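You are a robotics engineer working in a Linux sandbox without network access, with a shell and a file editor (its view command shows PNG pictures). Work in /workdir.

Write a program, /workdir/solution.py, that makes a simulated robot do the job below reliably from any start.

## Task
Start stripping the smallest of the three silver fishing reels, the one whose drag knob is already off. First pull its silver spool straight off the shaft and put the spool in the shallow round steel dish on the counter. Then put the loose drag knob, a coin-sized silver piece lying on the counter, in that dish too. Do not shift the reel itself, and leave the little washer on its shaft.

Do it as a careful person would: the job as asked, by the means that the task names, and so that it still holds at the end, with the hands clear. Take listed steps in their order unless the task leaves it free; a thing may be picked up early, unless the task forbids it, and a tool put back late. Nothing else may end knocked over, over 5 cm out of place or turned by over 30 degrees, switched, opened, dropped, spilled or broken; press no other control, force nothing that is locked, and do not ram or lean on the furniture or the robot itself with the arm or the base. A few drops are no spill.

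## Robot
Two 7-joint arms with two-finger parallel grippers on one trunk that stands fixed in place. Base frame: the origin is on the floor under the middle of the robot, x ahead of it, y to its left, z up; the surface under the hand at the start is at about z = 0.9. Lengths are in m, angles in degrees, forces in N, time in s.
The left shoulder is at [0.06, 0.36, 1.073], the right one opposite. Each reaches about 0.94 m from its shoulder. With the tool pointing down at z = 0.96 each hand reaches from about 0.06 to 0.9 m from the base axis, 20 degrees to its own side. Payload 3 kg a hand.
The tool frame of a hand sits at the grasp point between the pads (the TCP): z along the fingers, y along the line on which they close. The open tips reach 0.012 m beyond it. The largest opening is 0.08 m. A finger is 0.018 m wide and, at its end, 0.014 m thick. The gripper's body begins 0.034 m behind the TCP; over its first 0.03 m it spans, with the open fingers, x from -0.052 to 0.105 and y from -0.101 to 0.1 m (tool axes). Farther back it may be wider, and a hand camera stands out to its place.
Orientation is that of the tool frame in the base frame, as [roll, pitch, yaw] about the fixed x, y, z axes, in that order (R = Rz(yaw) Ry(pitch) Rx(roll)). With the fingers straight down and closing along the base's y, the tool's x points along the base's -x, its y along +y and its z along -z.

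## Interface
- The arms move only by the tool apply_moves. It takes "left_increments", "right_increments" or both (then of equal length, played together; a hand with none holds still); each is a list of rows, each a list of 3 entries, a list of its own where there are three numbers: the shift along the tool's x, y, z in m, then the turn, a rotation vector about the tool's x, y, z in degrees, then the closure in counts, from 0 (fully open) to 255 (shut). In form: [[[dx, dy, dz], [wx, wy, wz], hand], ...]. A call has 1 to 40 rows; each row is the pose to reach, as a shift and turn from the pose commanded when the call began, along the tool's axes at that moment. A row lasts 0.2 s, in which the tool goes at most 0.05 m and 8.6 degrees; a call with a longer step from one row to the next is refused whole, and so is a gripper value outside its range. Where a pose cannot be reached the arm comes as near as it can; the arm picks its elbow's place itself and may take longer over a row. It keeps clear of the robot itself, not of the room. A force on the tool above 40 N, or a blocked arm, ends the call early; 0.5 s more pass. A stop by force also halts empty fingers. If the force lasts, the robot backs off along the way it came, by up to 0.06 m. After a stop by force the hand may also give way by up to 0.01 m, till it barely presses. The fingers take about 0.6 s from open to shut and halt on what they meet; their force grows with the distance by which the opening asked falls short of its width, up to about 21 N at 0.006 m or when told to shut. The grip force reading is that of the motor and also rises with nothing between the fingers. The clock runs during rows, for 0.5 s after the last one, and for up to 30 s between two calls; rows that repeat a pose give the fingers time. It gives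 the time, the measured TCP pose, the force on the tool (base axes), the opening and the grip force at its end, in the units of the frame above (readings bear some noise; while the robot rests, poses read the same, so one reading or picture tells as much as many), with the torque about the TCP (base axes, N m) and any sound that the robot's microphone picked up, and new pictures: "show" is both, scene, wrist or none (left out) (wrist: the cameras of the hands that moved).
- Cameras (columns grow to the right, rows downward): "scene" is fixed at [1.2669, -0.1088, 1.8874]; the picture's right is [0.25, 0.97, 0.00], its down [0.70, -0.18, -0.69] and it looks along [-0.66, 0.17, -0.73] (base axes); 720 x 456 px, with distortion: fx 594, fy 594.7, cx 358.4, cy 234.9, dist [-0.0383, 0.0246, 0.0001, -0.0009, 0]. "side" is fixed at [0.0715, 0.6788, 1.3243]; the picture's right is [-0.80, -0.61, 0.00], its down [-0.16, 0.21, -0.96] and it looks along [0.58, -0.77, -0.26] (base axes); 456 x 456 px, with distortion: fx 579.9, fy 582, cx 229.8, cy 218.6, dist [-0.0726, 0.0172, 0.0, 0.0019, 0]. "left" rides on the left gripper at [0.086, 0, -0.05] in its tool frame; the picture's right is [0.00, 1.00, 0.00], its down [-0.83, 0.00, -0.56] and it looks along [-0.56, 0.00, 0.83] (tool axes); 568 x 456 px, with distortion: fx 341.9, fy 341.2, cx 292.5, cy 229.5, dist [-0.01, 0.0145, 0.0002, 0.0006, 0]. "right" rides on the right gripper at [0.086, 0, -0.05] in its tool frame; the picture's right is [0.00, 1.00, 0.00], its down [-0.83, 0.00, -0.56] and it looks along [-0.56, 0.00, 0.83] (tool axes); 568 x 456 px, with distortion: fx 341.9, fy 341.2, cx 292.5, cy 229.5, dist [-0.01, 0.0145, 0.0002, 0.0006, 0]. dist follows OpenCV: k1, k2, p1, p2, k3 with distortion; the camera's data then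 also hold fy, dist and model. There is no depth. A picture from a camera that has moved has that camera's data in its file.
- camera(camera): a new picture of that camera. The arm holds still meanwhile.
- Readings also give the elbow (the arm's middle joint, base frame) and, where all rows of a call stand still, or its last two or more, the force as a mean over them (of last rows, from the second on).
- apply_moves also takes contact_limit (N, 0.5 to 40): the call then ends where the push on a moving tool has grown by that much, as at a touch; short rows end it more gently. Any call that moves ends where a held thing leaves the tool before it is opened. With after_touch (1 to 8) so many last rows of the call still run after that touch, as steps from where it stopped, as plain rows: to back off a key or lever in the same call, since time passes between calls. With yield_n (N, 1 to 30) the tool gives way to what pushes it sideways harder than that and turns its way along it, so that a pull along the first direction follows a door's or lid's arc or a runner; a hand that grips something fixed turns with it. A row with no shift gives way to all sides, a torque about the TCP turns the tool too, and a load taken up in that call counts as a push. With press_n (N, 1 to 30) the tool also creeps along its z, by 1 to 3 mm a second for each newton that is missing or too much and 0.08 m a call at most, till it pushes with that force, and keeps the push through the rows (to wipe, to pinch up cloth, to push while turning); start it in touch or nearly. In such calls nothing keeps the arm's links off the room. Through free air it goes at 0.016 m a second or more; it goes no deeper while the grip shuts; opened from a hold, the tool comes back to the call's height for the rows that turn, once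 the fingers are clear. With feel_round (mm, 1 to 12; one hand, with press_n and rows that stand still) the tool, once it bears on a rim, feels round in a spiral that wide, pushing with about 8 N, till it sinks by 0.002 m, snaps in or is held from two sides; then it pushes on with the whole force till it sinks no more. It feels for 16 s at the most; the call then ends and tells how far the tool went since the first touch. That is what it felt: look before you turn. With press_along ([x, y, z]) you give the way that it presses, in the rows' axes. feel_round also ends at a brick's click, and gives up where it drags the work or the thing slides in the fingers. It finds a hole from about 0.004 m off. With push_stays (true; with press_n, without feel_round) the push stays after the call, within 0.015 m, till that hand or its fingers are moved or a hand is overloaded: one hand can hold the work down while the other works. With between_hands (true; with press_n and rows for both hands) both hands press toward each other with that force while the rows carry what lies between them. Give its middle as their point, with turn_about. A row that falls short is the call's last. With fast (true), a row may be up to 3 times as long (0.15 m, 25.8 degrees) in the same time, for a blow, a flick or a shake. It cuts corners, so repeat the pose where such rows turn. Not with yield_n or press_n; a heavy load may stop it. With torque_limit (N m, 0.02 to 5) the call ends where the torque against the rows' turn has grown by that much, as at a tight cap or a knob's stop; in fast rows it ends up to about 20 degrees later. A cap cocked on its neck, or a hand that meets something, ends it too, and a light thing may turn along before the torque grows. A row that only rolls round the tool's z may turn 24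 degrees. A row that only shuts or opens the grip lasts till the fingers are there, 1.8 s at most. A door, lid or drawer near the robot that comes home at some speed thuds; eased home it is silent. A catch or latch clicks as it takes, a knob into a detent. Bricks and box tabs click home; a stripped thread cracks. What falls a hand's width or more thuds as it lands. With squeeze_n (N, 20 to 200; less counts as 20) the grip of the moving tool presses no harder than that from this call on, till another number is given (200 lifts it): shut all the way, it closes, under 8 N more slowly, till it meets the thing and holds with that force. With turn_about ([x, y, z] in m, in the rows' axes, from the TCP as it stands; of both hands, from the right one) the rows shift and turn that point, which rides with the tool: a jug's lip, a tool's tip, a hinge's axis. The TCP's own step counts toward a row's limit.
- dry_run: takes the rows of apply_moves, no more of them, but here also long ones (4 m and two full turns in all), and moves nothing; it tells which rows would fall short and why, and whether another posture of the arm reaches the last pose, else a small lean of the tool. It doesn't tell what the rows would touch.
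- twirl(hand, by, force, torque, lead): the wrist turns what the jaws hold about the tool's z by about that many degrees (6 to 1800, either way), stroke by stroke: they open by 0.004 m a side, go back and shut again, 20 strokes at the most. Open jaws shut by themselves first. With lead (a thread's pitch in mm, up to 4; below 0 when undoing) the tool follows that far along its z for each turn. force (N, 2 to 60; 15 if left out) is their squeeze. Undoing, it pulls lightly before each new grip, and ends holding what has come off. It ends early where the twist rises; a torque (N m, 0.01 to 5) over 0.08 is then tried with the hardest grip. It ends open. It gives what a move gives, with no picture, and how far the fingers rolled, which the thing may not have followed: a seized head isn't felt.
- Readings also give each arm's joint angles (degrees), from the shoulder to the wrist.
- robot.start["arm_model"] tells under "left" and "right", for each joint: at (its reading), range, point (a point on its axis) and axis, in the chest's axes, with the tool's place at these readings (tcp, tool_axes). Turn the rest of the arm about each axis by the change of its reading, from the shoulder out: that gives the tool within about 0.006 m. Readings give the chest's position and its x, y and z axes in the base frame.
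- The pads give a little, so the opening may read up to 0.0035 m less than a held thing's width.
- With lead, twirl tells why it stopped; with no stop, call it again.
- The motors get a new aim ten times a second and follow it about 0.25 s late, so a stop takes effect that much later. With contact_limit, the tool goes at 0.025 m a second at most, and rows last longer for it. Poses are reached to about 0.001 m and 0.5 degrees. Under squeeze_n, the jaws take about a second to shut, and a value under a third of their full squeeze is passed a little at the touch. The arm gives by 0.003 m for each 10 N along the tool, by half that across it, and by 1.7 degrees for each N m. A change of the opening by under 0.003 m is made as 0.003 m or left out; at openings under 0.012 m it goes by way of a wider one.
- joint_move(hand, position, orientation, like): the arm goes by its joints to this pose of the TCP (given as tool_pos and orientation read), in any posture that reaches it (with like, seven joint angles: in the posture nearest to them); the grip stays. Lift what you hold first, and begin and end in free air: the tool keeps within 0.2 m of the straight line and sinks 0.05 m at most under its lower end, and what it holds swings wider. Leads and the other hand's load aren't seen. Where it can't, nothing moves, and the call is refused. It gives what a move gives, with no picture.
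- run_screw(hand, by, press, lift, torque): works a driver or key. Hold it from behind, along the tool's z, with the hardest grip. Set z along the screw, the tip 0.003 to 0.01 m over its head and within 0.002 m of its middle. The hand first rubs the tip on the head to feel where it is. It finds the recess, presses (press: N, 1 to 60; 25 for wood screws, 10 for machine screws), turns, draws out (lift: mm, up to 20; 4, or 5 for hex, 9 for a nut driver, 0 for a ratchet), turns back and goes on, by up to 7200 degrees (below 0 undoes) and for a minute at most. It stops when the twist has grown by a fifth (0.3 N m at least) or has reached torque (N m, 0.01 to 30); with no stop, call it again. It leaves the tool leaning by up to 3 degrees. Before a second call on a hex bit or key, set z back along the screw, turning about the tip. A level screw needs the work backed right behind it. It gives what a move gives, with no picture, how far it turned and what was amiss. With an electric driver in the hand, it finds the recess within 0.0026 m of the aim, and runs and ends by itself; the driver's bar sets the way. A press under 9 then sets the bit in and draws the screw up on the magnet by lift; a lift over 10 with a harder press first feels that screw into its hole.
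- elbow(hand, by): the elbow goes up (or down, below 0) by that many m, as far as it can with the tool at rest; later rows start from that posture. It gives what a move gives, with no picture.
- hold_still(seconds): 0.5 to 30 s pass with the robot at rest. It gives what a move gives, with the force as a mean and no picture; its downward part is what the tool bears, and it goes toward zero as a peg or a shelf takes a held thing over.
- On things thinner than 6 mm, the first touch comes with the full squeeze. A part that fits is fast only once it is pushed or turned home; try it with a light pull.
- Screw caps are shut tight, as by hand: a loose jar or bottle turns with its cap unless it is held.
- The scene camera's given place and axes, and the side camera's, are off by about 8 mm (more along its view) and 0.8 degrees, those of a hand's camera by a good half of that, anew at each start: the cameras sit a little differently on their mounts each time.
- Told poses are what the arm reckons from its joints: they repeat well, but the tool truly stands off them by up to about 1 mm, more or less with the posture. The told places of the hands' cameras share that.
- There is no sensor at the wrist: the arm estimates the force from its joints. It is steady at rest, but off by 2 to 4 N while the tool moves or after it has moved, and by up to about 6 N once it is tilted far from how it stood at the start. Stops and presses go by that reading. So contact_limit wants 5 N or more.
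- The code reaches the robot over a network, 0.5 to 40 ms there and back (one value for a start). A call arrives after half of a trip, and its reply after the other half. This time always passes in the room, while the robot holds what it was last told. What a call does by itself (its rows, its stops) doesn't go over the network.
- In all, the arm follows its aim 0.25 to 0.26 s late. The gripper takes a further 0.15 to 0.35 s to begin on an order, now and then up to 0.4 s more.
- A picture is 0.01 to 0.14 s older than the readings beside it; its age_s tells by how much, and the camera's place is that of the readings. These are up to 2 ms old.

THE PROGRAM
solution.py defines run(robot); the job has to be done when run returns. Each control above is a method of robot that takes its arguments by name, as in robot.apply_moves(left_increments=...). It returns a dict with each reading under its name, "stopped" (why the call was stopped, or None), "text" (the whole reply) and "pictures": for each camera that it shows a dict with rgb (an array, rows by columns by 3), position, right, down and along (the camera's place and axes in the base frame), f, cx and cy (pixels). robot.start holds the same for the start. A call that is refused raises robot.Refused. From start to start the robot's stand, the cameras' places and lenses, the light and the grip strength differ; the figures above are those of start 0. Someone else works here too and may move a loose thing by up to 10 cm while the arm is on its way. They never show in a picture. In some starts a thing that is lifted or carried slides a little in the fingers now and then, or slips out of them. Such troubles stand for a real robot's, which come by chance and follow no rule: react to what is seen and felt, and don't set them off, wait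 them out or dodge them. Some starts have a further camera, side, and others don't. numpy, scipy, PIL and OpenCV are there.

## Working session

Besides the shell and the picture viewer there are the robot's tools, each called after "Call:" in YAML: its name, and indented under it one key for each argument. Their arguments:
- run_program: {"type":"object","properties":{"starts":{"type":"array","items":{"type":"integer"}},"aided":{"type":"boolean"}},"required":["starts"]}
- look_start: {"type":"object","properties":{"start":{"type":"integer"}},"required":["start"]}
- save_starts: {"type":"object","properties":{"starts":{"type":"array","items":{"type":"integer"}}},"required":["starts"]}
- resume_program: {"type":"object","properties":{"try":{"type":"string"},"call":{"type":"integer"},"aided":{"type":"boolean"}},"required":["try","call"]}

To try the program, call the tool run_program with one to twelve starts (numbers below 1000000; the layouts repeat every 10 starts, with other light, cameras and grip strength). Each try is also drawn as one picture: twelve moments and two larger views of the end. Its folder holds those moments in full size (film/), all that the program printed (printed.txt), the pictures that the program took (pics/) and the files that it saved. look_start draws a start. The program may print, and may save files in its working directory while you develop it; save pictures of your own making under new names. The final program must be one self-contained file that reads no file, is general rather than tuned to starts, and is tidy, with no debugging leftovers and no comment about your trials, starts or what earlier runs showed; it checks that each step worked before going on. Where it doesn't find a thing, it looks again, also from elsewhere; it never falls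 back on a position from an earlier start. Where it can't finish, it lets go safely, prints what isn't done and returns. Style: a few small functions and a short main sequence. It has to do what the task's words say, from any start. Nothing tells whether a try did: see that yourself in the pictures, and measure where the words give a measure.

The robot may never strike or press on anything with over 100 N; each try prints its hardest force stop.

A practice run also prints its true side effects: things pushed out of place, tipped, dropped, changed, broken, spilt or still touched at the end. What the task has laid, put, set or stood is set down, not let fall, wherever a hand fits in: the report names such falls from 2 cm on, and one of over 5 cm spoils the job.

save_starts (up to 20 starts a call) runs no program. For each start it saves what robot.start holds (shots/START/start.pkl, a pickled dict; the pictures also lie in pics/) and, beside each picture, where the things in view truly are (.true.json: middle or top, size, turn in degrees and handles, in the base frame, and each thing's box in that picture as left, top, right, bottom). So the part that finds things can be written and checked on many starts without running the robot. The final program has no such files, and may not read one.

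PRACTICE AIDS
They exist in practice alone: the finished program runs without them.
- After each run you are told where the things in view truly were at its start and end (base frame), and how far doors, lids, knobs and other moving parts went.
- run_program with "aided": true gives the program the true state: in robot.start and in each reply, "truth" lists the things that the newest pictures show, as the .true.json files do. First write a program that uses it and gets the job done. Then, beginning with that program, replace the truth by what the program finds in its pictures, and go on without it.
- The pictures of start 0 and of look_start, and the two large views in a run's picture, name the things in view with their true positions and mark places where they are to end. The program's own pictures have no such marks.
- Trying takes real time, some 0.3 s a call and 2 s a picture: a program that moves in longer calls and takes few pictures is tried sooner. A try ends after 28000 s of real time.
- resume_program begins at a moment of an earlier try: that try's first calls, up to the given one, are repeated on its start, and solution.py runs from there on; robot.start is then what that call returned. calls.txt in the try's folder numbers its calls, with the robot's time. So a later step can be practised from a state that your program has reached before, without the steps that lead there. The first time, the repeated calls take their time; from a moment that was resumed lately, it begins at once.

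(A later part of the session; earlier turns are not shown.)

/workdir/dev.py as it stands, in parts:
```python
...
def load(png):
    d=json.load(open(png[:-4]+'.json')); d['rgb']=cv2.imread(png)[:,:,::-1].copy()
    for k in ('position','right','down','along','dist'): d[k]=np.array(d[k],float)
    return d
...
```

```bash
cd /workdir && cat src/a_views.py src/b_models.py
```

```text
"""Pull the spool off the knobless fishing reel, then put spool and drag knob in the steel dish.

Things are found by matching their edges, given as curves in space, to several pictures of the
hand cameras at once. Lengths are in metres unless they are multiplied by MM.
"""
import itertools
from collections import namedtuple

import cv2
import numpy as np
from scipy import ndimage
from scipy.optimize import least_squares
from scipy.spatial import cKDTree
from scipy.spatial.transform import Rotation

MM = 0.001
X, Y, Z = np.eye(3)
COUNTER = 0.9                                     # nominal height of the counter
AREA = np.array([[0.2, -0.56], [0.92, 0.56]])     # what the hands can reach of it

Pose = namedtuple("Pose", "at axes")
EYE = Pose(np.array([0.086, 0.0, -0.05]),         # a hand camera's nominal pose in the tool frame
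           np.array([[0.0, -0.8266, -0.5628], [1.0, 0.0, 0.0], [0.0, -0.5628, 0.8266]]))


class GiveUp(Exception):
    """The job cannot be carried on."""


# ---------------------------------------------------------------- geometry

def unit(v):
    return np.asarray(v, float) / np.linalg.norm(v, axis=-1, keepdims=True)


def frame(z, towards):
    """Axes with the given z, and x as near to `towards` as can be."""
    y = unit(np.cross(z, towards))
    return np.column_stack([np.cross(y, unit(z)), y, unit(z)])


def turn(axis, degrees):
    return Rotation.from_rotvec(np.multiply.outer(degrees, axis), degrees=True).as_matrix()


def grid(*ranges):
    return np.stack(np.meshgrid(*ranges, indexing="ij"), -1).reshape(-1, len(ranges))


def placed(points, pose):
    return points @ pose.axes.T + pose.at


def climb(score, start, span, rounds, steps=5, shrink=0.6):
    """Maximise a score over ever finer grids."""
    best, span = np.array(start, float), np.array(span, float)
    offsets = grid(*[np.linspace(-1, 1, steps) if s else [0.0] for s in span])
    for i in range(rounds):
        trials = best + offsets * span * shrink ** i
        scores = score(trials)
        best = trials[scores.argmax()]
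    return best, scores.max()


# ---------------------------------------------------------------- pictures

def finger_boxes(gap):
    """Opposite corners of boxes round both fingers, in the tool frame."""
    parts = np.array([[[-9, 0, -9], [9, 14, 12]], [[-11, 0, -22], [11, 21, -9]], [[-11, 0, -34], [11, 26, -22]]]) * MM
    one = parts + Y * gap / 2
    return np.concatenate([one, one * [1, -1, 1]])


def sample(image, pixels):
    flat = pixels.reshape(-1, 2).astype(np.float32)
    padded = np.pad(flat, ((0, -len(flat) % 1024), (0, 0))).reshape(-1, 1024, 2)
    values = cv2.remap(image, padded, None, cv2.INTER_LINEAR).reshape(-1, *image.shape[2:])
    return values[:len(flat)].reshape(pixels.shape[:-1] + image.shape[2:])


class View:
    """An undistorted hand camera picture. `eye` is the camera's pose and `boxes` hide parts, both in the tool frame."""

    def __init__(self, picture, tool, eye, boxes):
        self.tool = tool
        self.mount(eye)
        self.lens = np.array([[picture["f"], 0, picture["cx"]], [0, picture["fy"], picture["cy"]], [0, 0, 1]])
        self.size = picture["rgb"].shape[1::-1]
        maps = cv2.initUndistortRectifyMap(self.lens, np.array(picture["dist"]), None, self.lens, self.size, cv2.CV_32F)
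        self.rgb = cv2.remap(picture["rgb"], *maps, cv2.INTER_CUBIC, borderMode=cv2.BORDER_REPLICATE)
        self.light = np.log(cv2.cvtColor(self.rgb, cv2.COLOR_RGB2GRAY).astype(np.float32) + 20)
        clear = np.ones(self.light.shape, np.uint8)
        for box in boxes:
            outline = cv2.convexHull(self.project(placed(grid(*box.T), tool)).round().astype(np.int32))
            cv2.fillConvexPoly(clear, outline, 0)
        self.clear = cv2.erode(clear, np.ones((7, 7), np.uint8), borderValue=0).astype(np.float32)
        self.fields = {}

    def mount(self, eye):
        self.origin, self.axes = placed(eye.at, self.tool), self.tool.axes @ eye.axes

    def rays(self, pixels):
        return unit(np.column_stack([pixels, np.ones(len(pixels))]) @ np.linalg.inv(self.lens).T @ self.axes.T)

    def project(self, points):
        q = (points - self.origin) @ (self.axes @ self.lens.T)
        return q[..., :2] / np.maximum(q[..., 2:], MM)

    def heading(self, points, tangents):
        """Pixels of points on a curve, and the curve's direction there as a unit complex number."""
        matrix = (self.axes @ self.lens.T).astype(np.float32)
        q, d = (points - self.origin.astype(np.float32)) @ matrix, tangents @ matrix
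        pixels = q[..., :2] / np.maximum(q[..., 2:], MM)
        along = d[..., :2] - pixels * d[..., 2:]
        along = along[..., 0] + 1j * along[..., 1]
        return pixels, along / (abs(along) + 1e-6)

    def slope(self, blur):
        smooth = cv2.GaussianBlur(self.light, (0, 0), blur)
        return np.dstack([cv2.Sobel(smooth, -1, 1, 0), cv2.Sobel(smooth, -1, 0, 1)]) / 8

    def edges(self, distance, blur):
        """Per pixel: the edge's direction as a double angle, smeared by `blur` at that distance, and if it is in sight."""
        zoom = max(1, round(0.4 / distance) / 2)
        spread = round(2 * blur * self.lens[0, 0] / distance) / 2
        if (zoom, spread) not in self.fields:
            gx, gy = zoom * self.slope(0.7 * zoom).transpose(2, 0, 1)
            field = np.dstack([gy * gy - gx * gx, -2 * gx * gy]) / (gx * gx + gy * gy + 0.04 ** 2)[..., None]
            if spread:
                field = cv2.GaussianBlur(field, (0, 0), spread)
            self.fields[zoom, spread] = np.dstack([field * self.clear[..., None], self.clear])
        return self.fields[zoom, spread]


def eye_from_pads(picture, tool, gap):
    """How the camera sits on its mount, from where the edges of the dark finger pads appear."""
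    view = View(picture, tool, EYE, [])
    ends = np.array([[[8.8, 9.0, 11], [8.8, 9.0, -4]], [[8, 8.4, -4.2], [-8, 8.4, -4.2]]]) * MM + Y * gap / 2
    ends = np.concatenate([ends, ends[:, ::-1] * [1, -1, 1]])
    points = placed(np.vstack([np.linspace(a, b, 13)[2:-2] for a, b in ends]), tool)
    along = view.heading(points, np.repeat(ends[:, 1] - ends[:, 0], 9, 0) @ tool.axes.T)[1]
    seen = (points - view.origin) @ view.axes

    def contrast(blur):
        slope = view.slope(blur)

        def score(mounts):
            q = (seen - mounts[:, None, :3]) @ turn(Z, mounts[:, 3]) @ view.lens.T
            g = sample(slope, q[..., :2] / q[..., 2:])
            rise = g[..., 0] * along.imag - g[..., 1] * along.real
            return (np.sign(rise) * np.sqrt(abs(rise))).mean(1)
        return score

    rough, _ = climb(contrast(2.0), np.zeros(4), [15 * MM, 15 * MM, 24 * MM, 0], rounds=1, steps=35)
    fine, _ = climb(contrast(1.0), rough, [MM, MM, MM, 0.9], rounds=8)
    return Pose(placed(fine[:3], EYE), EYE.axes @ turn(Z, fine[3]))


def eye_from_features(views, eye):
    """Swing a camera about the finger pads until the rays to features that its pictures share meet."""
    sift, matcher = cv2.SIFT_create(contrastThreshold=0.02), cv2.BFMatcher()
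    features = {v: sift.detectAndCompute(cv2.cvtColor(v.rgb, cv2.COLOR_RGB2GRAY), v.clear.astype(np.uint8)) for v in views}
    pairs = []
    for a, b in itertools.combinations([v for v in views if len(features[v][0]) > 20], 2):
        (points_a, looks_a), (points_b, looks_b) = features[a], features[b]
        good = [m for m, rival in matcher.knnMatch(looks_a, looks_b, k=2) if m.distance < 0.7 * rival.distance]
        if len(good) > 15 and np.linalg.norm(a.origin - b.origin) > 0.03:
            pairs.append((a, b, [points_a[m.queryIdx].pt for m in good], [points_b[m.trainIdx].pt for m in good]))

    def swung(spin):
        return Pose(turn(spin, 1) @ eye.at, turn(spin, 1) @ eye.axes)

    def misses(spin):
        for view in views:
            view.mount(swung(spin))
        return np.concatenate([spin] + [a.lens[0, 0] * (unit(np.cross(b.origin - a.origin, a.rays(p))) * b.rays(q)).sum(1)
                                        for a, b, p, q in pairs])

    spin = np.zeros(3)
    for tolerance in (2.0, 0.5):
        spin = least_squares(misses, spin, loss="cauchy", f_scale=tolerance).x
    misses(spin)
    return swung(spin)


# ---------------------------------------------------------------- shapes
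# An outline is an array of edge samples: a point, the edge's direction, the side from which it shows.

def ring(radius, height, out=0.0, up=0.0, count=24):
    """A circle about z (mm) that shows from its outside, from above, or (neither given) from anywhere."""
    radial = turn(Z, np.linspace(0, 360, count, endpoint=False)) @ X
    return np.stack([(radius * radial + height * Z) * MM, np.cross(Z, radial), out * radial + up * Z], 1)


def flank(radius, height):
    """Lines along z round a cylinder (mm): its contour, and the streaks that shiny metal shows."""
    samples = ring(radius, height, out=1)
    samples[:, 1] = Z
    return samples


def wire(*corners, count):
    """A line through corners (mm) that shows from anywhere."""
    steps = np.linspace(0, len(corners) - 1, count)
    points = np.column_stack([np.interp(steps, range(len(corners)), c) for c in np.transpose(corners)]) * MM
    return np.stack([points, unit(np.gradient(points, axis=0)), 0 * points], 1)


FACE = np.vstack([ring(2.8, 14.7, up=1, count=8), ring(11.2, 15, up=1), ring(15.3, 17, up=1), ring(21.8, 16, 1, 1.5)])
SKIRT = np.vstack([ring(3, -2, up=-1, count=8), ring(20.6, -18.3, up=-1), ring(22.2, -18.7, 1, -1.5)])
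WAIST = np.vstack([ring(21.8, 13.5, 1), ring(21.7, -1.5, 1)])
SPOOL_SIDES = np.vstack([ring(15.3, 17, up=1), ring(21.8, 13.5, 1), ring(21.5, -1, 1), ring(22, -19.5, 1, -1.5),
                         flank(22.3, -8), flank(22.3, -16), flank(13, 7)])
# The reel's frame sits in the middle of its spool: x towards the foot, y away from the crank, z along the shaft.
BAIL = wire((-35, -27, 5), (-41, -16, 8.5), (-43, 0, 10), (-40, 13, 10), (-31, 26, 8.5), (-17, 33.5, 5.5), count=20)
STEM = np.vstack([wire((28, 1.5, -39), (60, 2, -31), count=8), wire((28, 2, -45), (48, 1, -39), count=6)])
FOOT = np.vstack([wire((71, 5.4, -52), (70, 4, -9), count=12), wire((71, -5.4, -52), (70, -4, -9), count=8)])

KNOB_TOP = np.vstack([ring(13.6, 3.3, count=32), ring(13.3, 0, 1)])
KNOB_BOTTOM = np.vstack([ring(13.4, 0, count=32), ring(13.6, 3.3, 1), ring(2.4, 0, count=8)])

# A grip on a thing at yaw 0: where the fingertips go (mm, from the counter under its origin),
# the bearings of the lines they may close along, and the thing's width there (mm).
Grip = namedtuple("Grip", "tips bearings width")
# A way to rest on the counter: the origin's height (mm), the axes at yaw 0, whether yaw shows,
# the radius and the top (mm) of the room taken up, and the grips.
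Rest = namedtuple("Rest", "outline height axes directed radius top grips")
Thing = namedtuple("Thing", "name least_score rests")
Found = namedtuple("Found", "score pose rest")

LEVEL, OVERTURNED, ANY_WAY = np.eye(3), turn(X, 180), range(0, 180, 10)
DISH = Thing("dish", 0.4, [
    Rest(np.vstack([ring(63, 18, count=32), ring(56.5, 18, count=32), ring(49.2, 2)]), 0, LEVEL, False, 63, 20, [])])
DISH_WALL = np.vstack([ring(r, h, count=72) for r, h in ((52, 9), (56, 19), (63, 20))])[:, 0]
DISH_FLOOR, DISH_FLOOR_RADIUS = 4 * MM, 50 * MM
REEL = Thing("knobless reel", 0.3, [
    Rest(np.vstack([FACE, ring(22, -1.5, 1, count=16), BAIL, STEM, FOOT]), 62, turn(Y, 40) @ turn(Z, 77), True, 23, 82, [])])
SPOOL = Thing("spool", 0.25, [
    Rest(np.vstack([FACE, WAIST, ring(22.2, -19, 1)]), 19, LEVEL, False, 23, 38, [Grip((0, 0, 13), ANY_WAY, 43)]),
    Rest(np.vstack([SKIRT, WAIST, ring(21.6, 17, 1)]), 19, OVERTURNED, False, 23, 38, [Grip((0, 0, 13), ANY_WAY, 43)]),
    Rest(SPOOL_SIDES, 22, turn(Y, 91), True, 26, 45, [Grip((-10, 0, 10), [90], 44), Grip((0, 0, 28), [0], 38)])])
KNOB = Thing("drag knob", 0.42, [
    Rest(KNOB_TOP, 0, LEVEL, False, 14, 12, [Grip((0, 0, 0), ANY_WAY, 27)]),
    Rest(KNOB_BOTTOM, 12, OVERTURNED, False, 14, 12, [Grip((0, 0, 0), ANY_WAY, 27)]),
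    Rest(KNOB_BOTTOM, 11, turn(X, 145), True, 14, 19, [Grip((0, -1, 0), [0], 27)])])


# ---------------------------------------------------------------- matching

def agreement(views, outline, places, axes, blur):
    """How well an outline lies on the pictures' edges at each place (with its axes), from -1 to 1.

    The outline's mean direction doesn't count, or plain parallel lines would match.
    """
    turned = (outline @ np.swapaxes(axes, -1, -2)[..., None, :, :]).astype(np.float32)
    points = turned[..., 0, :] + places[:, None].astype(np.float32)
    total, seen = np.zeros((2, len(places)))
    for view in views:
        sight = (view.origin - places).astype(np.float32)
        shows = (turned[..., 2, :] @ sight[..., None])[..., 0] >= 0
        pixels, along = view.heading(points, turned[..., 1, :])
        edge = sample(view.edges(np.linalg.norm(sight.mean(0)), blur), pixels) * shows[..., None]
        along *= along
        count = edge[..., 2].sum(1) + 1e-3
        mean = (along * edge[..., 2]).sum(1) / count
        along -= mean[:, None]
        total += (edge[..., 0] * along.real + edge[..., 1] * along.imag).sum(1)
        seen += count * (1 - abs(mean) ** 2)
    return total / np.maximum(seen, 0.35 * len(outline) * min(len(views), 4))


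def scan(views, outline, places, axes, blur):
    """The agreement at very many places."""
    parts = np.array_split(places, len(places) // 1000 + 1)
    return np.concatenate([agreement(views, outline, part, axes, blur) for part in parts])


def refine(views, rest, pose):
    """The best match within a few millimetres and degrees of a pose. One picture can't tell the height."""
    def moved(steps):
        return pose.at + steps[..., :3] * MM, turn(Z, steps[..., 3]) @ pose.axes

    step, span = np.zeros(4), np.array([3, 3, 2.5 * (len(views) > 1), 6 * (rest.directed and len(views) > 1)])
    for blur, share in ((1.2 * MM, 1), (0.5 * MM, 0.25)):
        step, score = climb(lambda s: agreement(views, rest.outline, *moved(s), blur) - (s[:, 2] / 25) ** 2,
                            step, span * share, rounds=4)
    return Found(score, Pose(*moved(step)), rest)


def is_bright(views, point):
    """Whether what lies at a point is about as light as its pictures, as silver is and black plastic isn't."""
    patch = point + ring(5, 0)[:, 0]
    tones = [sample(v.light, v.project(patch)).mean() - np.median(v.light)
             for v in views if sample(v.clear, v.project(patch)).min() > 0.9]
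    return bool(tones) and np.median(tones) > -0.4


def search(views, rest, spots, floor):
    """The few best matches of a silver thing that rests in this way at one of the spots (x, y)."""
    places = np.column_stack([spots, np.full(len(spots), floor + rest.height * MM)])
    attitudes = turn(Z, np.arange(0, 360, 10) if rest.directed else [0]) @ rest.axes
    scores = np.array([scan(views, rest.outline[::2], places, axes, 1.6 * MM) for axes in attitudes])
    matches = []
    while len(matches) < 5 and scores.max() > 0:
        attitude, spot = np.unravel_index(scores.argmax(), scores.shape)
        matches.append(refine(views, rest, Pose(places[spot], attitudes[attitude])))
        scores[:, np.linalg.norm(places - places[spot], axis=1) < 5 * MM] = 0
    return [match for match in matches if rest.radius > 15 or is_bright(views, match.pose.at)]


def best_match(views, thing, spots, floor):
    """The thing, resting in any of its ways at one of the spots, or None."""
    matches = [match for rest in thing.rests if len(spots) for match in search(views, rest, spots, floor)]
    return max((m for m in matches if m.score >= thing.least_score), key=lambda m: m.score, default=None)


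def spots_round(point=AREA[0], reach=np.inf):
    """Places on a 3 mm grid over the counter within reach of a point."""
    spots = grid(*[np.arange(a, b, 3 * MM) for a, b in AREA.T])
    return spots[np.linalg.norm(spots - point[:2], axis=1) < reach]


def spots_like_disc(views, radius, height):
    """The places over the counter that look most like a disc of this radius (mm) at about this height."""
    spots = spots_round()
    scores = scan(views, ring(radius, 0, count=16), np.insert(spots, 2, height, 1), LEVEL, 2.5 * MM)
    return spots[np.sort(np.argsort(scores)[-1500:])]
```

```bash
cd /workdir && cat src/c_relief.py; cat ld.py mont.py; ls runs | tail -8; ls runs/018_start0 runs/018_start0/*/; cat runs/018_start0/trace.txt runs/018_start4/trace.txt
```

```text
# ---------------------------------------------------------------- what stands on the counter

def detail(view):
    """Fine texture at half size with even contrast, and whether it is in sight."""
    fine = cv2.GaussianBlur(view.light, (0, 0), 1.0) - cv2.GaussianBlur(view.light, (0, 0), 3.5)
    fine *= view.clear / np.sqrt(cv2.GaussianBlur(fine * fine, (0, 0), 5) + 0.02 ** 2)
    return fine[::2, ::2].copy()


def depth_points(view, others, details):
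    """The points that one picture shows, by sweeping a level plane until the other pictures agree."""
    def to_pixels(v, level):
        return np.diag([0.5, 0.5, 1]) @ v.lens @ v.axes.T @ np.column_stack([X, Y, level * Z - v.origin])

    own = details[view]
    levels = view.origin[2] - 1 / np.linspace(1 / 0.12, 1 / 1.3, 130)
    scores = np.zeros((len(levels),) + own.shape, np.float32)
    for score, level in zip(scores, levels):
        back = np.linalg.inv(to_pixels(view, level))
        for other in others:
            score += cv2.warpPerspective(details[other], to_pixels(other, level) @ back, own.shape[::-1],
                                         flags=cv2.INTER_LINEAR | cv2.WARP_INVERSE_MAP)
        score[:] = cv2.GaussianBlur(score * own, (0, 0), 2.0) / len(others)
    rows, columns = np.nonzero(scores.max(0) > 0.2)
    rays = view.rays(2 * np.column_stack([columns, rows]))
    return view.origin + rays * ((levels[scores.argmax(0)[rows, columns]] - view.origin[2]) / rays[:, 2])[:, None]


def relief(views):
    """The tops of what stands on the counter, as points on which at least three pictures agree."""
    details = {view: detail(view) for view in views}
    cell, low = 4 * MM, np.append(AREA[0], COUNTER - 0.02)
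    votes = np.zeros(((np.append(AREA[1], COUNTER + 0.2) - low) / cell).astype(int))
    for view in views:
        others = sorted(views, key=lambda v: np.linalg.norm(v.origin - view.origin))[1:6]
        cells = ((depth_points(view, others, details) - low) // cell).astype(int)
        mine = np.zeros(votes.shape, bool)
        mine[tuple(cells[((cells >= 0) & (cells < votes.shape)).all(1)].T)] = True
        mine[..., 1:] |= mine[..., :-1]
        votes += mine
    labels, _ = ndimage.label(votes >= 3, np.ones((3, 3, 3)))
    solid = (labels > 0) & (np.bincount(labels.ravel())[labels] >= 12)
    columns = np.argwhere(solid.any(2))
    tops = (solid * np.arange(solid.shape[2])).max(2)[tuple(columns.T)]
    return low + (np.column_stack([columns, tops]) + [0.5, 0.5, 0]) * cell


def spots_under(tops, height):
    """Places over the counter with a patch of tops round them at about this height."""
    spots = spots_round()
    level = cKDTree(tops[abs(tops[:, 2] - height) < 14 * MM, :2])
    return spots[level.query_ball_point(spots, 22 * MM, return_length=True) >= 20]


# ---------------------------------------------------------------- room for the hands

HAND = np.array([[[-22, -102, -60], [22, 102, -34]], [[-32, -102, -110], [32, 102, -50]],
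                 [[-52, -18, -110], [-20, 18, -34]], [[68, -18, -110], [106, 18, -34]]]) * MM


def clearances(pose, boxes, points):
    """For each box of a hand in this pose, its distance from the nearest of the points."""
    near = (points[np.linalg.norm(points - pose.at, axis=1) < 0.17] - pose.at) @ pose.axes
    outside = np.maximum(boxes.min(1)[:, None] - near, near - boxes.max(1)[:, None]).clip(0)
    return np.linalg.norm(outside, axis=2).min(1, initial=0.05)


def crowding(pose, boxes, points):
    return ((5 * MM / (clearances(pose, boxes, points) + MM)) ** 2).sum()


def bulk(found):
    """Points on the top and the side of the room that a thing takes up."""
    rest = found.rest
    rings = [ring(rest.radius * r, rest.top * h - rest.height) for r, h in ((1, 1), (0.5, 1), (1, 0.6), (1, 0.3))]
    return found.pose.at + np.vstack(rings)[:, 0]


def apart(a, b):
    """The level distance between points."""
    return np.linalg.norm((a - b)[..., :2], axis=-1)
import pickle,glob,time,sys,os,json
for _f in sorted(glob.glob('/workdir/src/[a-c]_*.py')): exec(open(_f).read())
from mont import mont
np.set_printoptions(precision=2,suppress=True,linewidth=170)
def tool_of(p):
    R=Rotation.from_matrix(np.column_stack([p['right'],p['down'],p['along']])).as_matrix()@EYE.axes.T
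    return Pose(np.array(p['position'])-R@EYE.at,R)
def load_run(r,ba=True):
    L=pickle.load(open(r+'/log.pkl','rb')); M={}
    for e in L:
        if 'p' in e: t=Pose(e['p'],e['R'])
        else:
            d=pickle.load(open('shots/%s/start.pkl'%r.split('start')[1],'rb')); h=e['hand']
            t=tool_of(e['pic']); t=Pose(t.at-tool_of(d['pictures'][h]).at+d[h+'_tool_pos'],t.axes)
        if e['hand'] not in M and e['gap']<0.07:
            d=pickle.load(open('shots/%s/start.pkl'%r.split('start')[1],'rb')); h=e['hand']; M[h]=eye_from_pads(d['pictures'][h],t,0.08)
        if e['hand'] not in M: M[e['hand']]=eye_from_pads(e['pic'],t,e['gap'])
        e['view']=View(e['pic'],t,M[e['hand']],e.get('boxes',finger_boxes(e['gap'])))
    for h in M:
        V=pick(L,'survey',hand=h)
        if ba and V:
            eye=eye_from_features(V,M[h])
            if ba=='v': print(h,Rotation.from_matrix(eye.axes@M[h].axes.T).as_rotvec(degrees=True))
            for e in L:
                if e['hand']==h: e['view'].mount(eye)
    return L
def pick(L,*tags,hand=None): return [e['view'] for e in L if e['tag'] in tags and hand in (None,e['hand'])]
import cv2,numpy as np,sys
def mont(ims,cols,out,scale=1):
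    h=max(i.shape[0] for i in ims); w=max(i.shape[1] for i in ims)
    ims=[cv2.copyMakeBorder(i if i.ndim==3 else cv2.cvtColor(i,cv2.COLOR_GRAY2BGR),0,h-i.shape[0],0,w-i.shape[1],0) for i in ims]
    while len(ims)%cols: ims.append(np.zeros_like(ims[0]))
    m=np.vstack([np.hstack(ims[i:i+cols]) for i in range(0,len(ims),cols)])
    if scale!=1: m=cv2.resize(m,None,fx=scale,fy=scale,interpolation=cv2.INTER_AREA if scale<1 else cv2.INTER_CUBIC)
    cv2.imwrite(out,m)
if __name__=='__main__':
    mont([cv2.imread(f) for f in sys.argv[4:]],int(sys.argv[2]),sys.argv[1],float(sys.argv[3]))
013_start9
014_start3
015_start4
016_start3
017_start3
018_start0
018_start3
018_start4
runs/018_start0:
calls.txt
film
film.png
log.pkl
pics
printed.txt
solution.py
trace.txt

runs/018_start0/film/:
00_0s.png
01_16s.png
02_35s.png
03_65s.png
04_83s.png
05_102s.png
06_114s.png
07_136s.png
08_185s.png
09_219s.png
10_270s.png
11_314s.png

runs/018_start0/pics/:
000_left.json
000_left.png
000_right.json
000_right.png
000_scene.json
000_scene.png
000_side.json
000_side.png
007_left.json
007_left.png
009_left.json
009_left.png
012_left.json
012_left.png
014_left.json
014_left.png
016_left.json
016_left.png
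019_left.json
019_left.png
021_left.json
021_left.png
023_left.json
023_left.png
025_left.json
025_left.png
028_left.json
028_left.png
032_right.json
032_right.png
034_right.json
034_right.png
036_right.json
036_right.png
038_right.json
038_right.png
041_right.json
041_right.png
043_right.json
043_right.png
045_right.json
045_right.png
048_right.json
048_right.png
050_right.json
050_right.png
052_right.json
052_right.png
062_left.json
062_left.png
064_left.json
064_left.png
066_left.json
066_left.png
069_right.json
069_right.png
072_left.json
072_left.png
076_left.json
076_left.png
078_left.json
078_left.png
098_left.json
098_left.png
101_left.json
101_left.png
103_left.json
103_left.png
105_left.json
105_left.png
107_left.json
107_left.png
110_left.json
110_left.png
112_left.json
112_left.png
114_left.json
114_left.png
116_left.json
116_left.png
119_left.json
119_left.png
122_right.json
122_right.png
124_right.json
124_right.png
127_right.json
127_right.png
129_right.json
129_right.png
131_right.json
131_right.png
133_right.json
133_right.png
135_right.json
135_right.png
138_right.json
138_right.png
140_right.json
140_right.png
142_right.json
142_right.png
150_left.json
150_left.png
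152_left.json
152_left.png
154_left.json
154_left.png
157_left.json
157_left.png
159_left.json
159_left.png
161_left.json
161_left.png
163_left.json
163_left.png
165_left.json
165_left.png
167_left.json
167_left.png
170_left.json
170_left.png
173_right.json
173_right.png
175_right.json
175_right.png
177_right.json
177_right.png
180_right.json
180_right.png
182_right.json
182_right.png
184_right.json
184_right.png
186_right.json
186_right.png
188_right.json
188_right.png
190_right.json
190_right.png
192_right.json
192_right.png
201_left.json
201_left.png
203_left.json
203_left.png
205_left.json
205_left.png
207_left.json
207_left.png
209_left.json
209_left.png
212_left.json
212_left.png
214_left.json
214_left.png
216_left.json
216_left.png
218_left.json
218_left.png
220_left.json
220_left.png
223_right.json
223_right.png
226_right.json
226_right.png
228_right.json
228_right.png
230_right.json
230_right.png
232_right.json
232_right.png
234_right.json
234_right.png
236_right.json
236_right.png
238_right.json
238_right.png
240_right.json
240_right.png
243_right.json
243_right.png
48 best_match dish 20 0.76@[422.6 -99.9 899.5]z1 
48 best_match knobless reel 20 0.45@[670.6  80.2 960.6]az94 
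74 still_there knobless reel 3 0.56@[671.8  80.6 961.5]az95 
78 still_there knobless reel 4 0.52@[671.5  80.7 961.5]az95 
81 still_there knobless reel 1 0.51@[671.6  80.7 961.5]az95 
82 shut right 0.0024 [600.8  72.  945.7]y-83
84 spool_on_shaft [670.7  80.5 960.8]y-5 
92 shut left 0.0432 [670.5  85.4 966.6]y78
95 draw_spool True 
104 STOP stopped in row 7 (left hand): the held thing left the tool; the comman [558.5 130.9 994.1]y43
104 short left [558.5 130.9 994.1]y43 [530.1 135.  991. ]y33
150 best_match dish 20 0.74@[ 422.5 -100.   899. ]z1 
150 best_match spool 20 None 
219 best_match dish 20 0.73@[422.7 -99.5 898.3]z1 
219 best_match spool 20 None 
288 best_match dish 20 0.76@[422.5 -99.7 899.7]z1 
288 best_match spool 20 None 
48 best_match dish 20 0.62@[473.2 -49.8 896.8]z1 
48 best_match knobless reel 20 0.44@[721.7 131.9 961.2]az94 
74 still_there knobless reel 3 0.56@[721.6 131.5 962.3]az95 
78 still_there knobless reel 4 0.51@[721.3 131.4 961.8]az94 
82 still_there knobless reel 1 0.49@[721.5 130.9 961.8]az94 
83 shut right 0.0021 [649.7 124.6 945.8]y-84
85 spool_on_shaft [719.5 130.9 961.7]y-6 
92 shut left 0.0429 [719.5 135.3 968.1]y77
95 STOP stopped in row 14 (left hand): the held thing left the tool; the comma [ 716.8  168.  1003.9]y78
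98 draw_spool False 
100 spool_on_shaft None 
154 best_match dish 20 0.64@[473.9 -49.8 896.8]z1 
154 best_match spool 20 None 
223 best_match dish 20 0.66@[474.1 -50.3 896.9]z1 
223 best_match spool 20 None 
289 best_match dish 20 0.62@[473.3 -49.8 896.6]z1 
289 best_match spool 20 None 
```

```bash
cd /workdir && sed -n 55,100p runs/018_start0/calls.txt | cut -c1-200; ls runs/018_start4/pics | grep png | sed -n 25,42p; ls runs/018_start4/film; python3 mont.py v/a.png 3 1 runs/018_start0/pics/078_left.png runs/018_start0/pics/098_left.png runs/018_start0/film/05_102s.png runs/018_start0/film/06_114s.png runs/018_start0/film/04_83s.png runs/018_start0/pics/076_left.png
```

```text
55 73.5 s apply_moves
56 73.5 s camera
57 77.9 s apply_moves
58 77.9 s camera
59 79.2 s apply_moves
60 81.3 s apply_moves
61 81.3 s camera
62 82.5 s apply_moves
63 83.4 s apply_moves
64 83.4 s camera
65 84.5 s apply_moves
66 84.5 s camera
67 85.4 s apply_moves
68 87.2 s apply_moves
69 88.0 s apply_moves
70 89.8 s apply_moves
71 91.5 s apply_moves
72 95.3 s apply_moves
73 96.2 s apply_moves
74 97.7 s apply_moves
75 101.8 s apply_moves
76 103.6 s apply_moves
77 106.7 s apply_moves
78 108.0 s apply_moves
79 109.3 s apply_moves
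80 110.8 s apply_moves
81 112.5 s apply_moves
82 112.5 s camera
83 114.0 s apply_moves
84 114.0 s camera
85 115.7 s apply_moves
86 115.7 s camera
87 117.4 s apply_moves
88 117.4 s camera
89 119.3 s apply_moves
90 119.3 s camera
91 121.0 s apply_moves
92 121.0 s camera
93 122.3 s apply_moves
94 122.3 s camera
95 124.0 s apply_moves
96 124.0 s camera
97 125.7 s apply_moves
98 125.7 s camera
99 127.6 s apply_moves
100 127.6 s camera
062_left.png
064_left.png
066_left.png
069_right.png
072_left.png
076_left.png
078_left.png
090_left.png
092_left.png
104_left.png
106_left.png
109_left.png
111_left.png
113_left.png
115_left.png
118_left.png
120_left.png
122_left.png
00_0s.png
01_16s.png
02_36s.png
03_65s.png
04_84s.png
05_101s.png
06_119s.png
07_142s.png
08_187s.png
09_223s.png
10_274s.png
11_317s.png
```

View /workdir/v/a.png

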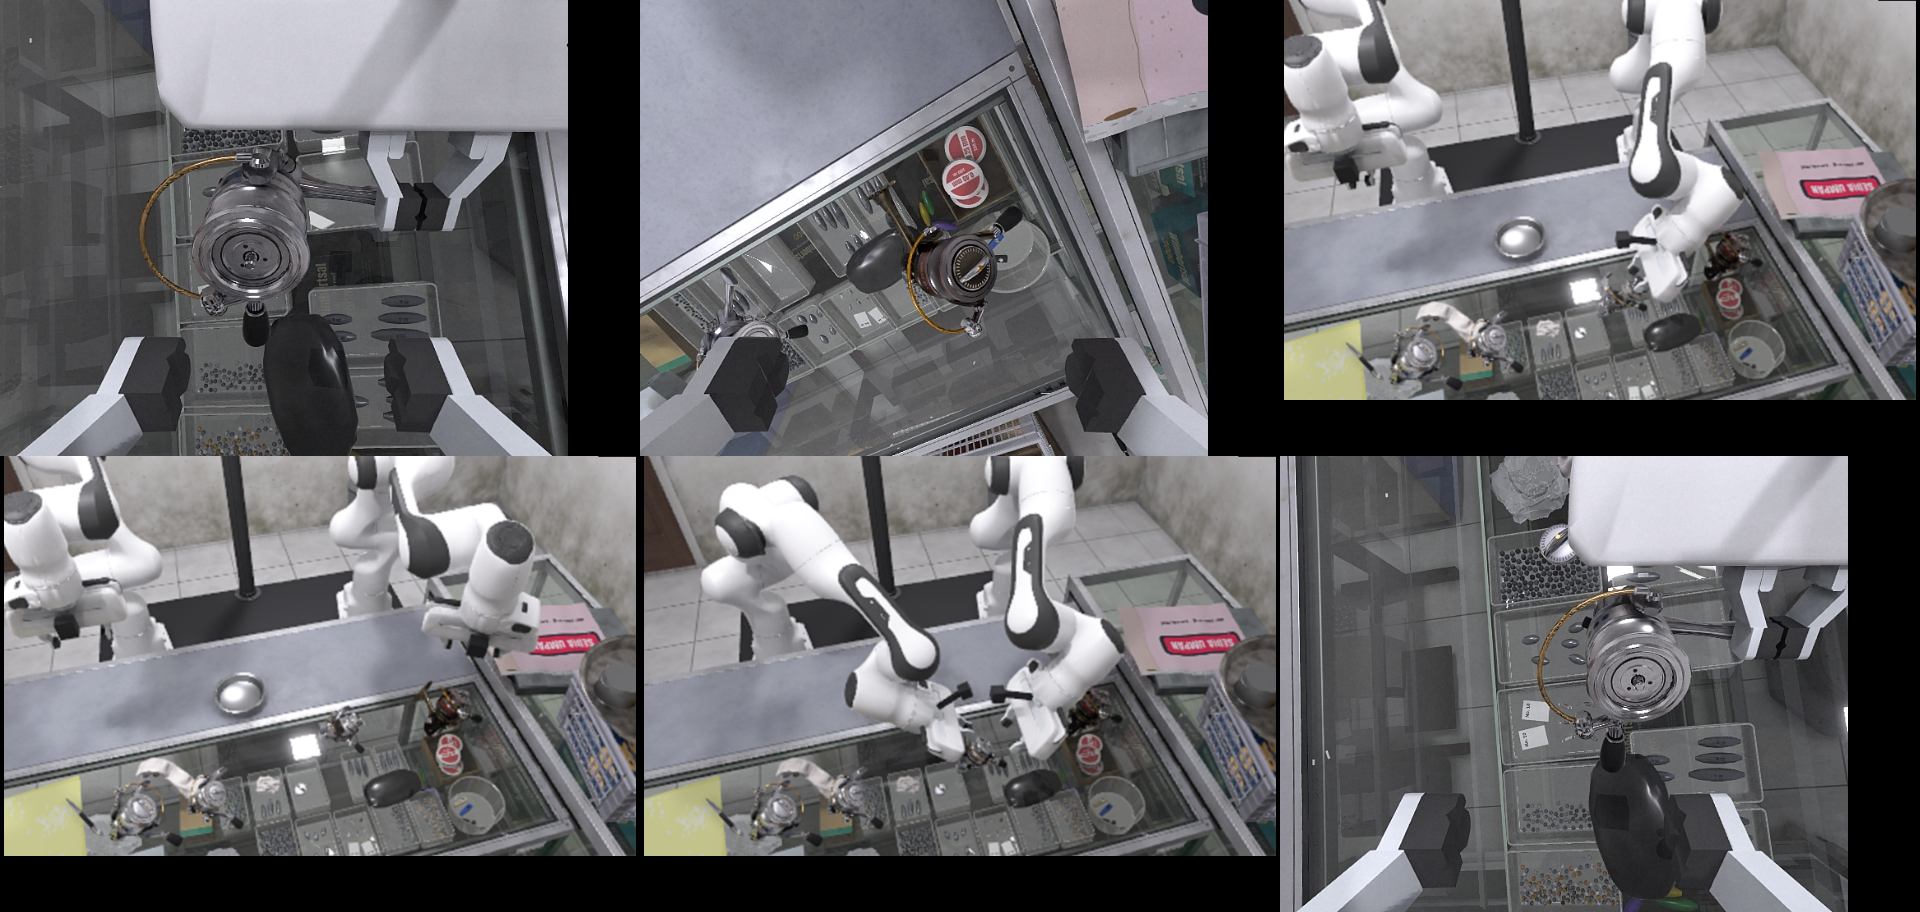

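```bash
cd /workdir && python3 mont.py v/a.png 3 1.2 runs/018_start4/pics/078_left.png runs/018_start4/pics/090_left.png runs/018_start4/pics/092_left.png runs/018_start0/pics/107_left.png runs/018_start0/pics/110_left.png runs/018_start0/pics/112_left.png; cat u6.py | head -40
```

```text
from ld import *
def tr(e,name):
    for t in e['all'] or []:
        if t['name']==name: return t
def evid(items,rs,hs,mode):
    t=np.linspace(0,2*np.pi,48,endpoint=False); rad=np.c_[np.cos(t),np.sin(t),0*t]; tan=np.cross(Z,rad); S=N=0
    for v,pose in items:
        P=placed(rs[None,:,None,None]*rad+hs[:,None,None,None]*Z,pose); T=np.broadcast_to(tan@pose.axes.T,P.shape)
        e=unit(v.origin-pose.at)@pose.axes
        w={'side':rad@e>0.05,'top':np.ones(48)*(e[2]>0.3),'far':(rad@e<0)*(e[2]>0.3),'under':np.ones(48)*(e[2]<-0.3),'ufar':(rad@e<0)*(e[2]<-0.3)}[mode]*1.0
        uv,a=v.heading(P,T); a=a*a; f=sample(v.edges(np.linalg.norm(v.origin-pose.at),0),uv)
        S=S+((f[...,0]*a.real+f[...,1]*a.imag)*w).sum(-1); N=N+(f[...,2]*w).sum(-1)
    return S/np.maximum(N,1)
def plot(e,rs,hs,S=4):
    im=cv2.applyColorMap(np.clip(e[::-1]/0.9*255,0,255).astype(np.uint8),cv2.COLORMAP_TURBO)
    im=cv2.resize(im,None,fx=S,fy=S,interpolation=0)
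    for i,r in enumerate(rs):
        if abs(r*1e3/5-round(r*1e3/5))<1e-3: cv2.putText(im,'%d'%round(r*1e3),(i*S,12),0,0.4,(255,255,255)); im[14::4,i*S+2]=255
    for i,h in enumerate(hs[::-1]):
        if abs(h*1e3/5-round(h*1e3/5))<1e-3: cv2.putText(im,'%d'%round(h*1e3),(0,i*S),0,0.4,(255,255,255)); im[i*S+2,::4]=255
    return im
def peaks(e,rs,hs,n=8):
    m=(e==cv2.dilate(e,np.ones((7,7)))); i,j=np.nonzero(m); o=np.argsort(-e[i,j])[:n]
    return ' '.join(f'({rs[j[k]]*1e3:.1f},{hs[i[k]]*1e3:.1f}):{e[i[k],j[k]]:.2f}' for k in o)
A=unit([-0.05,0.639,0.767]); Vv=unit(np.cross(np.cross(A,[0.17,0.762,-0.624]),A)); REELAX=np.column_stack([np.cross(A,Vv),-Vv,A])
def shift_of(r):
    n=int(r.split('start')[1])%10; return np.array([[0,0,0],[.05,.05,0],[.05,0,0]])[[0,1,2,0,1,2,0,1,2,0][n]]
if __name__=='__main__':
    sp=[];kn=[];di=[]
    for r in sorted(glob.glob('runs/00[78]*')):
        for e in load_run(r):
            v=e['view']; T=e['truth']
            if e['tag'] in('reel','foot far'): sp.append((v,Pose(np.array([0.672,0.0805,0.962])+shift_of(r),REELAX)))
            if e['tag'] in('placed','done') and T['spool']['tilt']<2 and 'spool' in e['seen']: sp.append((v,Pose(np.array(T['spool']['centre']),np.eye(3))))
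            if e['tag'] in('knob far','knob near'): kn.append((v,Pose(np.array([.707,-.015,.9])+shift_of(r),np.eye(3))))
            if e['tag'] in('placed','spool held hover','knob held hover','survey'): di.append((v,Pose(np.r_[T['dish']['centre'][:2],.9],np.eye(3))))
    az=np.radians(125); ly=[(v,Pose(np.array([0.51,0.092,0.9222]),frame([np.cos(az),np.sin(az),-0.03],Z))) for v in pick(load_run('runs/010_start9'),'spool')]
    rs=np.arange(1,27,0.25)*1e-3; hs=np.arange(-22,22,0.25)*1e-3; ims=[]
    for it,mode in ((sp,'side'),(ly,'side'),(sp,'far')):
        e=evid(it,rs,hs,mode); ims.append(plot(e,rs,hs)); print(mode,peaks(e,rs,hs))
```

View /workdir/v/a.png

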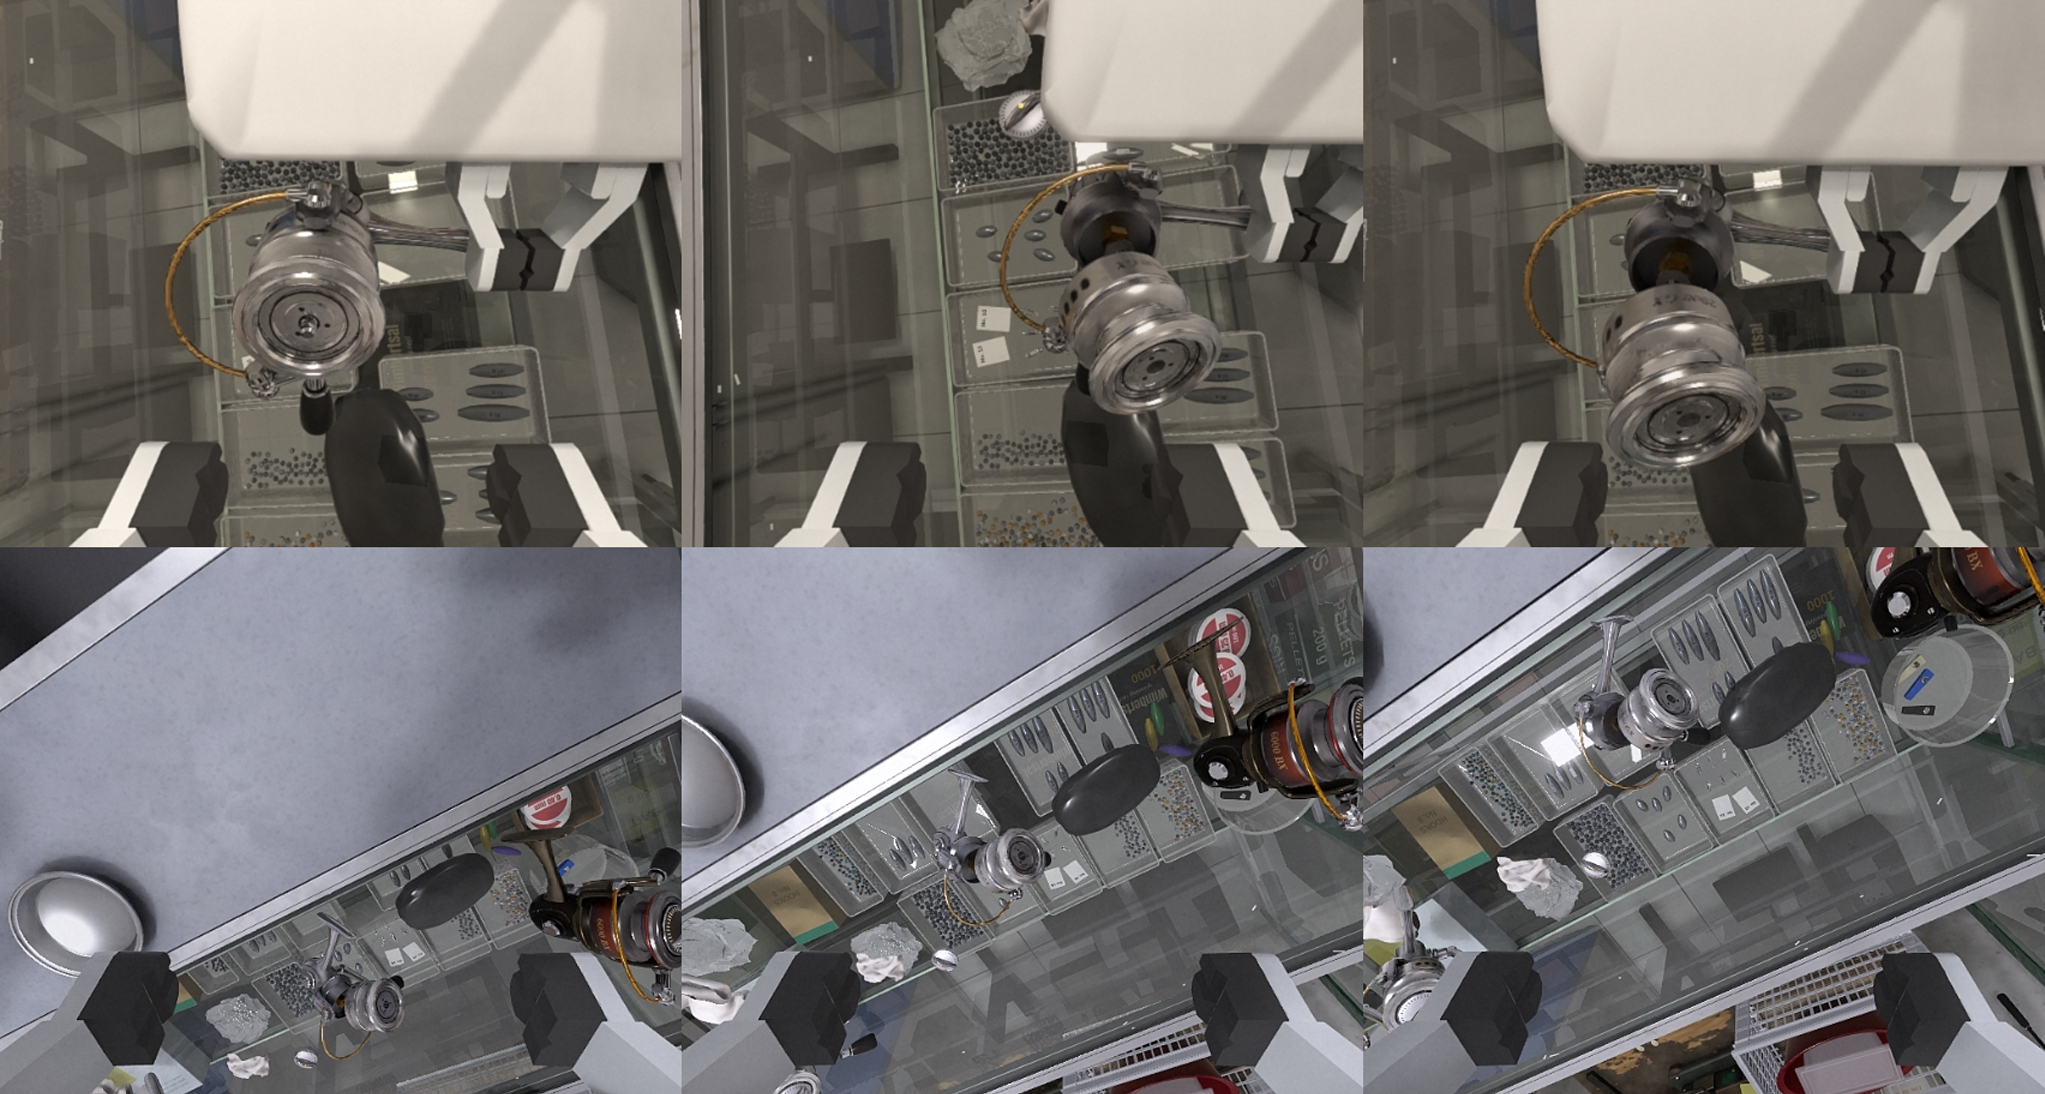

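```bash
cd /workdir && sed -n 66,76p runs/018_start4/calls.txt; python3 - <<'E'
import pickle
L=pickle.load(open('runs/018_start4/log.pkl','rb'))
for e in L:
    if e['tag']=='spool_on_shaft':
        print(e['t'],[t for t in e['all'] if 'spool' in t['name'] or 'washer' in t['name']])
print([t['name'] for t in L[10]['all']])
E
cat > solution.py <<'E'
import numpy as np
np.set_printoptions(suppress=True,precision=1)
def run(robot):
    s=robot.start
    print('start',s['time_s'],s['left_finger_gap'],s['left_contact_force'],s['left_tool_pos'])
    from scipy.spatial.transform import Rotation
    def show(r):
        R=Rotation.from_euler('xyz',r['left_orientation'],degrees=True).as_matrix(); p=np.array(r['left_tool_pos'])
        t=[t for t in r.get('truth',[]) if 'spool' in t['name']]
        k=[k for k in t[0] if k in('middle','centre')][0] if t else None
        print(f"{r['time_s']:.1f} gap {r['left_finger_gap']*1e3:.1f} grip {r['left_grip_force']} F",np.array(r['left_contact_force'])@R,'spool in tool',(np.array(t[0][k])-p)@R*1e3 if t else None,(r['stopped'] or '')[:50])
    for i in range(9):
        r=robot.apply_moves(left_increments=[[[0,0,-0.004*(i>0)],[0,0,0],255],[[0,0,-0.008*(i>0)],[0,0,0],255]],contact_limit=20,show='wrist'); show(r)
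    for i in range(4):
        r=robot.apply_moves(left_increments=[[[0,0,0],[0,0,0],255]]*5,show='wrist'); show(r)
E
```

```text
66 84.7 s camera
67 85.7 s apply_moves
68 87.4 s apply_moves
69 88.5 s apply_moves
70 90.2 s apply_moves
71 92.1 s apply_moves
72 95.4 s apply_moves
73 96.5 s apply_moves
74 97.6 s apply_moves
75 98.5 s apply_moves
76 98.5 s camera
83.6 [{'name': 'small silver reel spool', 'centre': [0.72, 0.131, 0.962], 'size': [0.045, 0.044, 0.038], 'yaw': -103.0, 'tilt': 40, 'foot_top_z': [0.93, 0.993]}, {'name': 'bronze reel spool', 'centre': [0.682, 0.41, 0.98], 'size': [0.059, 0.057, 0.049], 'yaw': -93.0, 'tilt': 40, 'foot_top_z': [0.939, 1.021]}]
84.7 [{'name': 'small silver reel spool', 'centre': [0.72, 0.13, 0.962], 'size': [0.045, 0.044, 0.038], 'yaw': -103.0, 'tilt': 40, 'foot_top_z': [0.93, 0.994]}, {'name': 'bronze reel spool', 'centre': [0.682, 0.41, 0.98], 'size': [0.059, 0.057, 0.049], 'yaw': -93.0, 'tilt': 40, 'foot_top_z': [0.939, 1.021]}]
98.5 [{'name': 'small silver reel spool', 'centre': [0.72, 0.156, 0.967], 'size': [0.045, 0.044, 0.038], 'yaw': -95.0, 'tilt': 49, 'foot_top_z': [0.933, 1.001]}, {'name': 'small silver reel washer', 'centre': [0.721, 0.127, 0.96], 'size': [0.012, 0.01, 0.001], 'yaw': -104.0, 'tilt': 40, 'foot_top_z': [0.955, 0.964]}]
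99.6 [{'name': 'small silver reel spool', 'centre': [0.72, 0.156, 0.967], 'size': [0.045, 0.044, 0.038], 'yaw': -96.0, 'tilt': 49, 'foot_top_z': [0.933, 1.001]}, {'name': 'small silver reel washer', 'centre': [0.721, 0.127, 0.96], 'size': [0.012, 0.01, 0.001], 'yaw': -104.0, 'tilt': 40, 'foot_top_z': [0.955, 0.964]}, {'name': 'bronze reel spool', 'centre': [0.682, 0.41, 0.98], 'size': [0.059, 0.057, 0.049], 'yaw': -93.0, 'tilt': 40, 'foot_top_z': [0.939, 1.021]}]
['small silver reel', 'small silver reel spool', 'parts dish', 'small silver reel drag knob', 'small silver reel rotor', 'small silver reel bail', 'small silver reel anti-reverse switch', 'small silver reel crank', 'torn tissue scrap', 'medium silver reel drag knob', 'small silver reel grip', 'medium silver reel spool', 'medium silver reel bail', 'medium silver reel rotor', 'large silver reel bail', 'medium silver reel']
```

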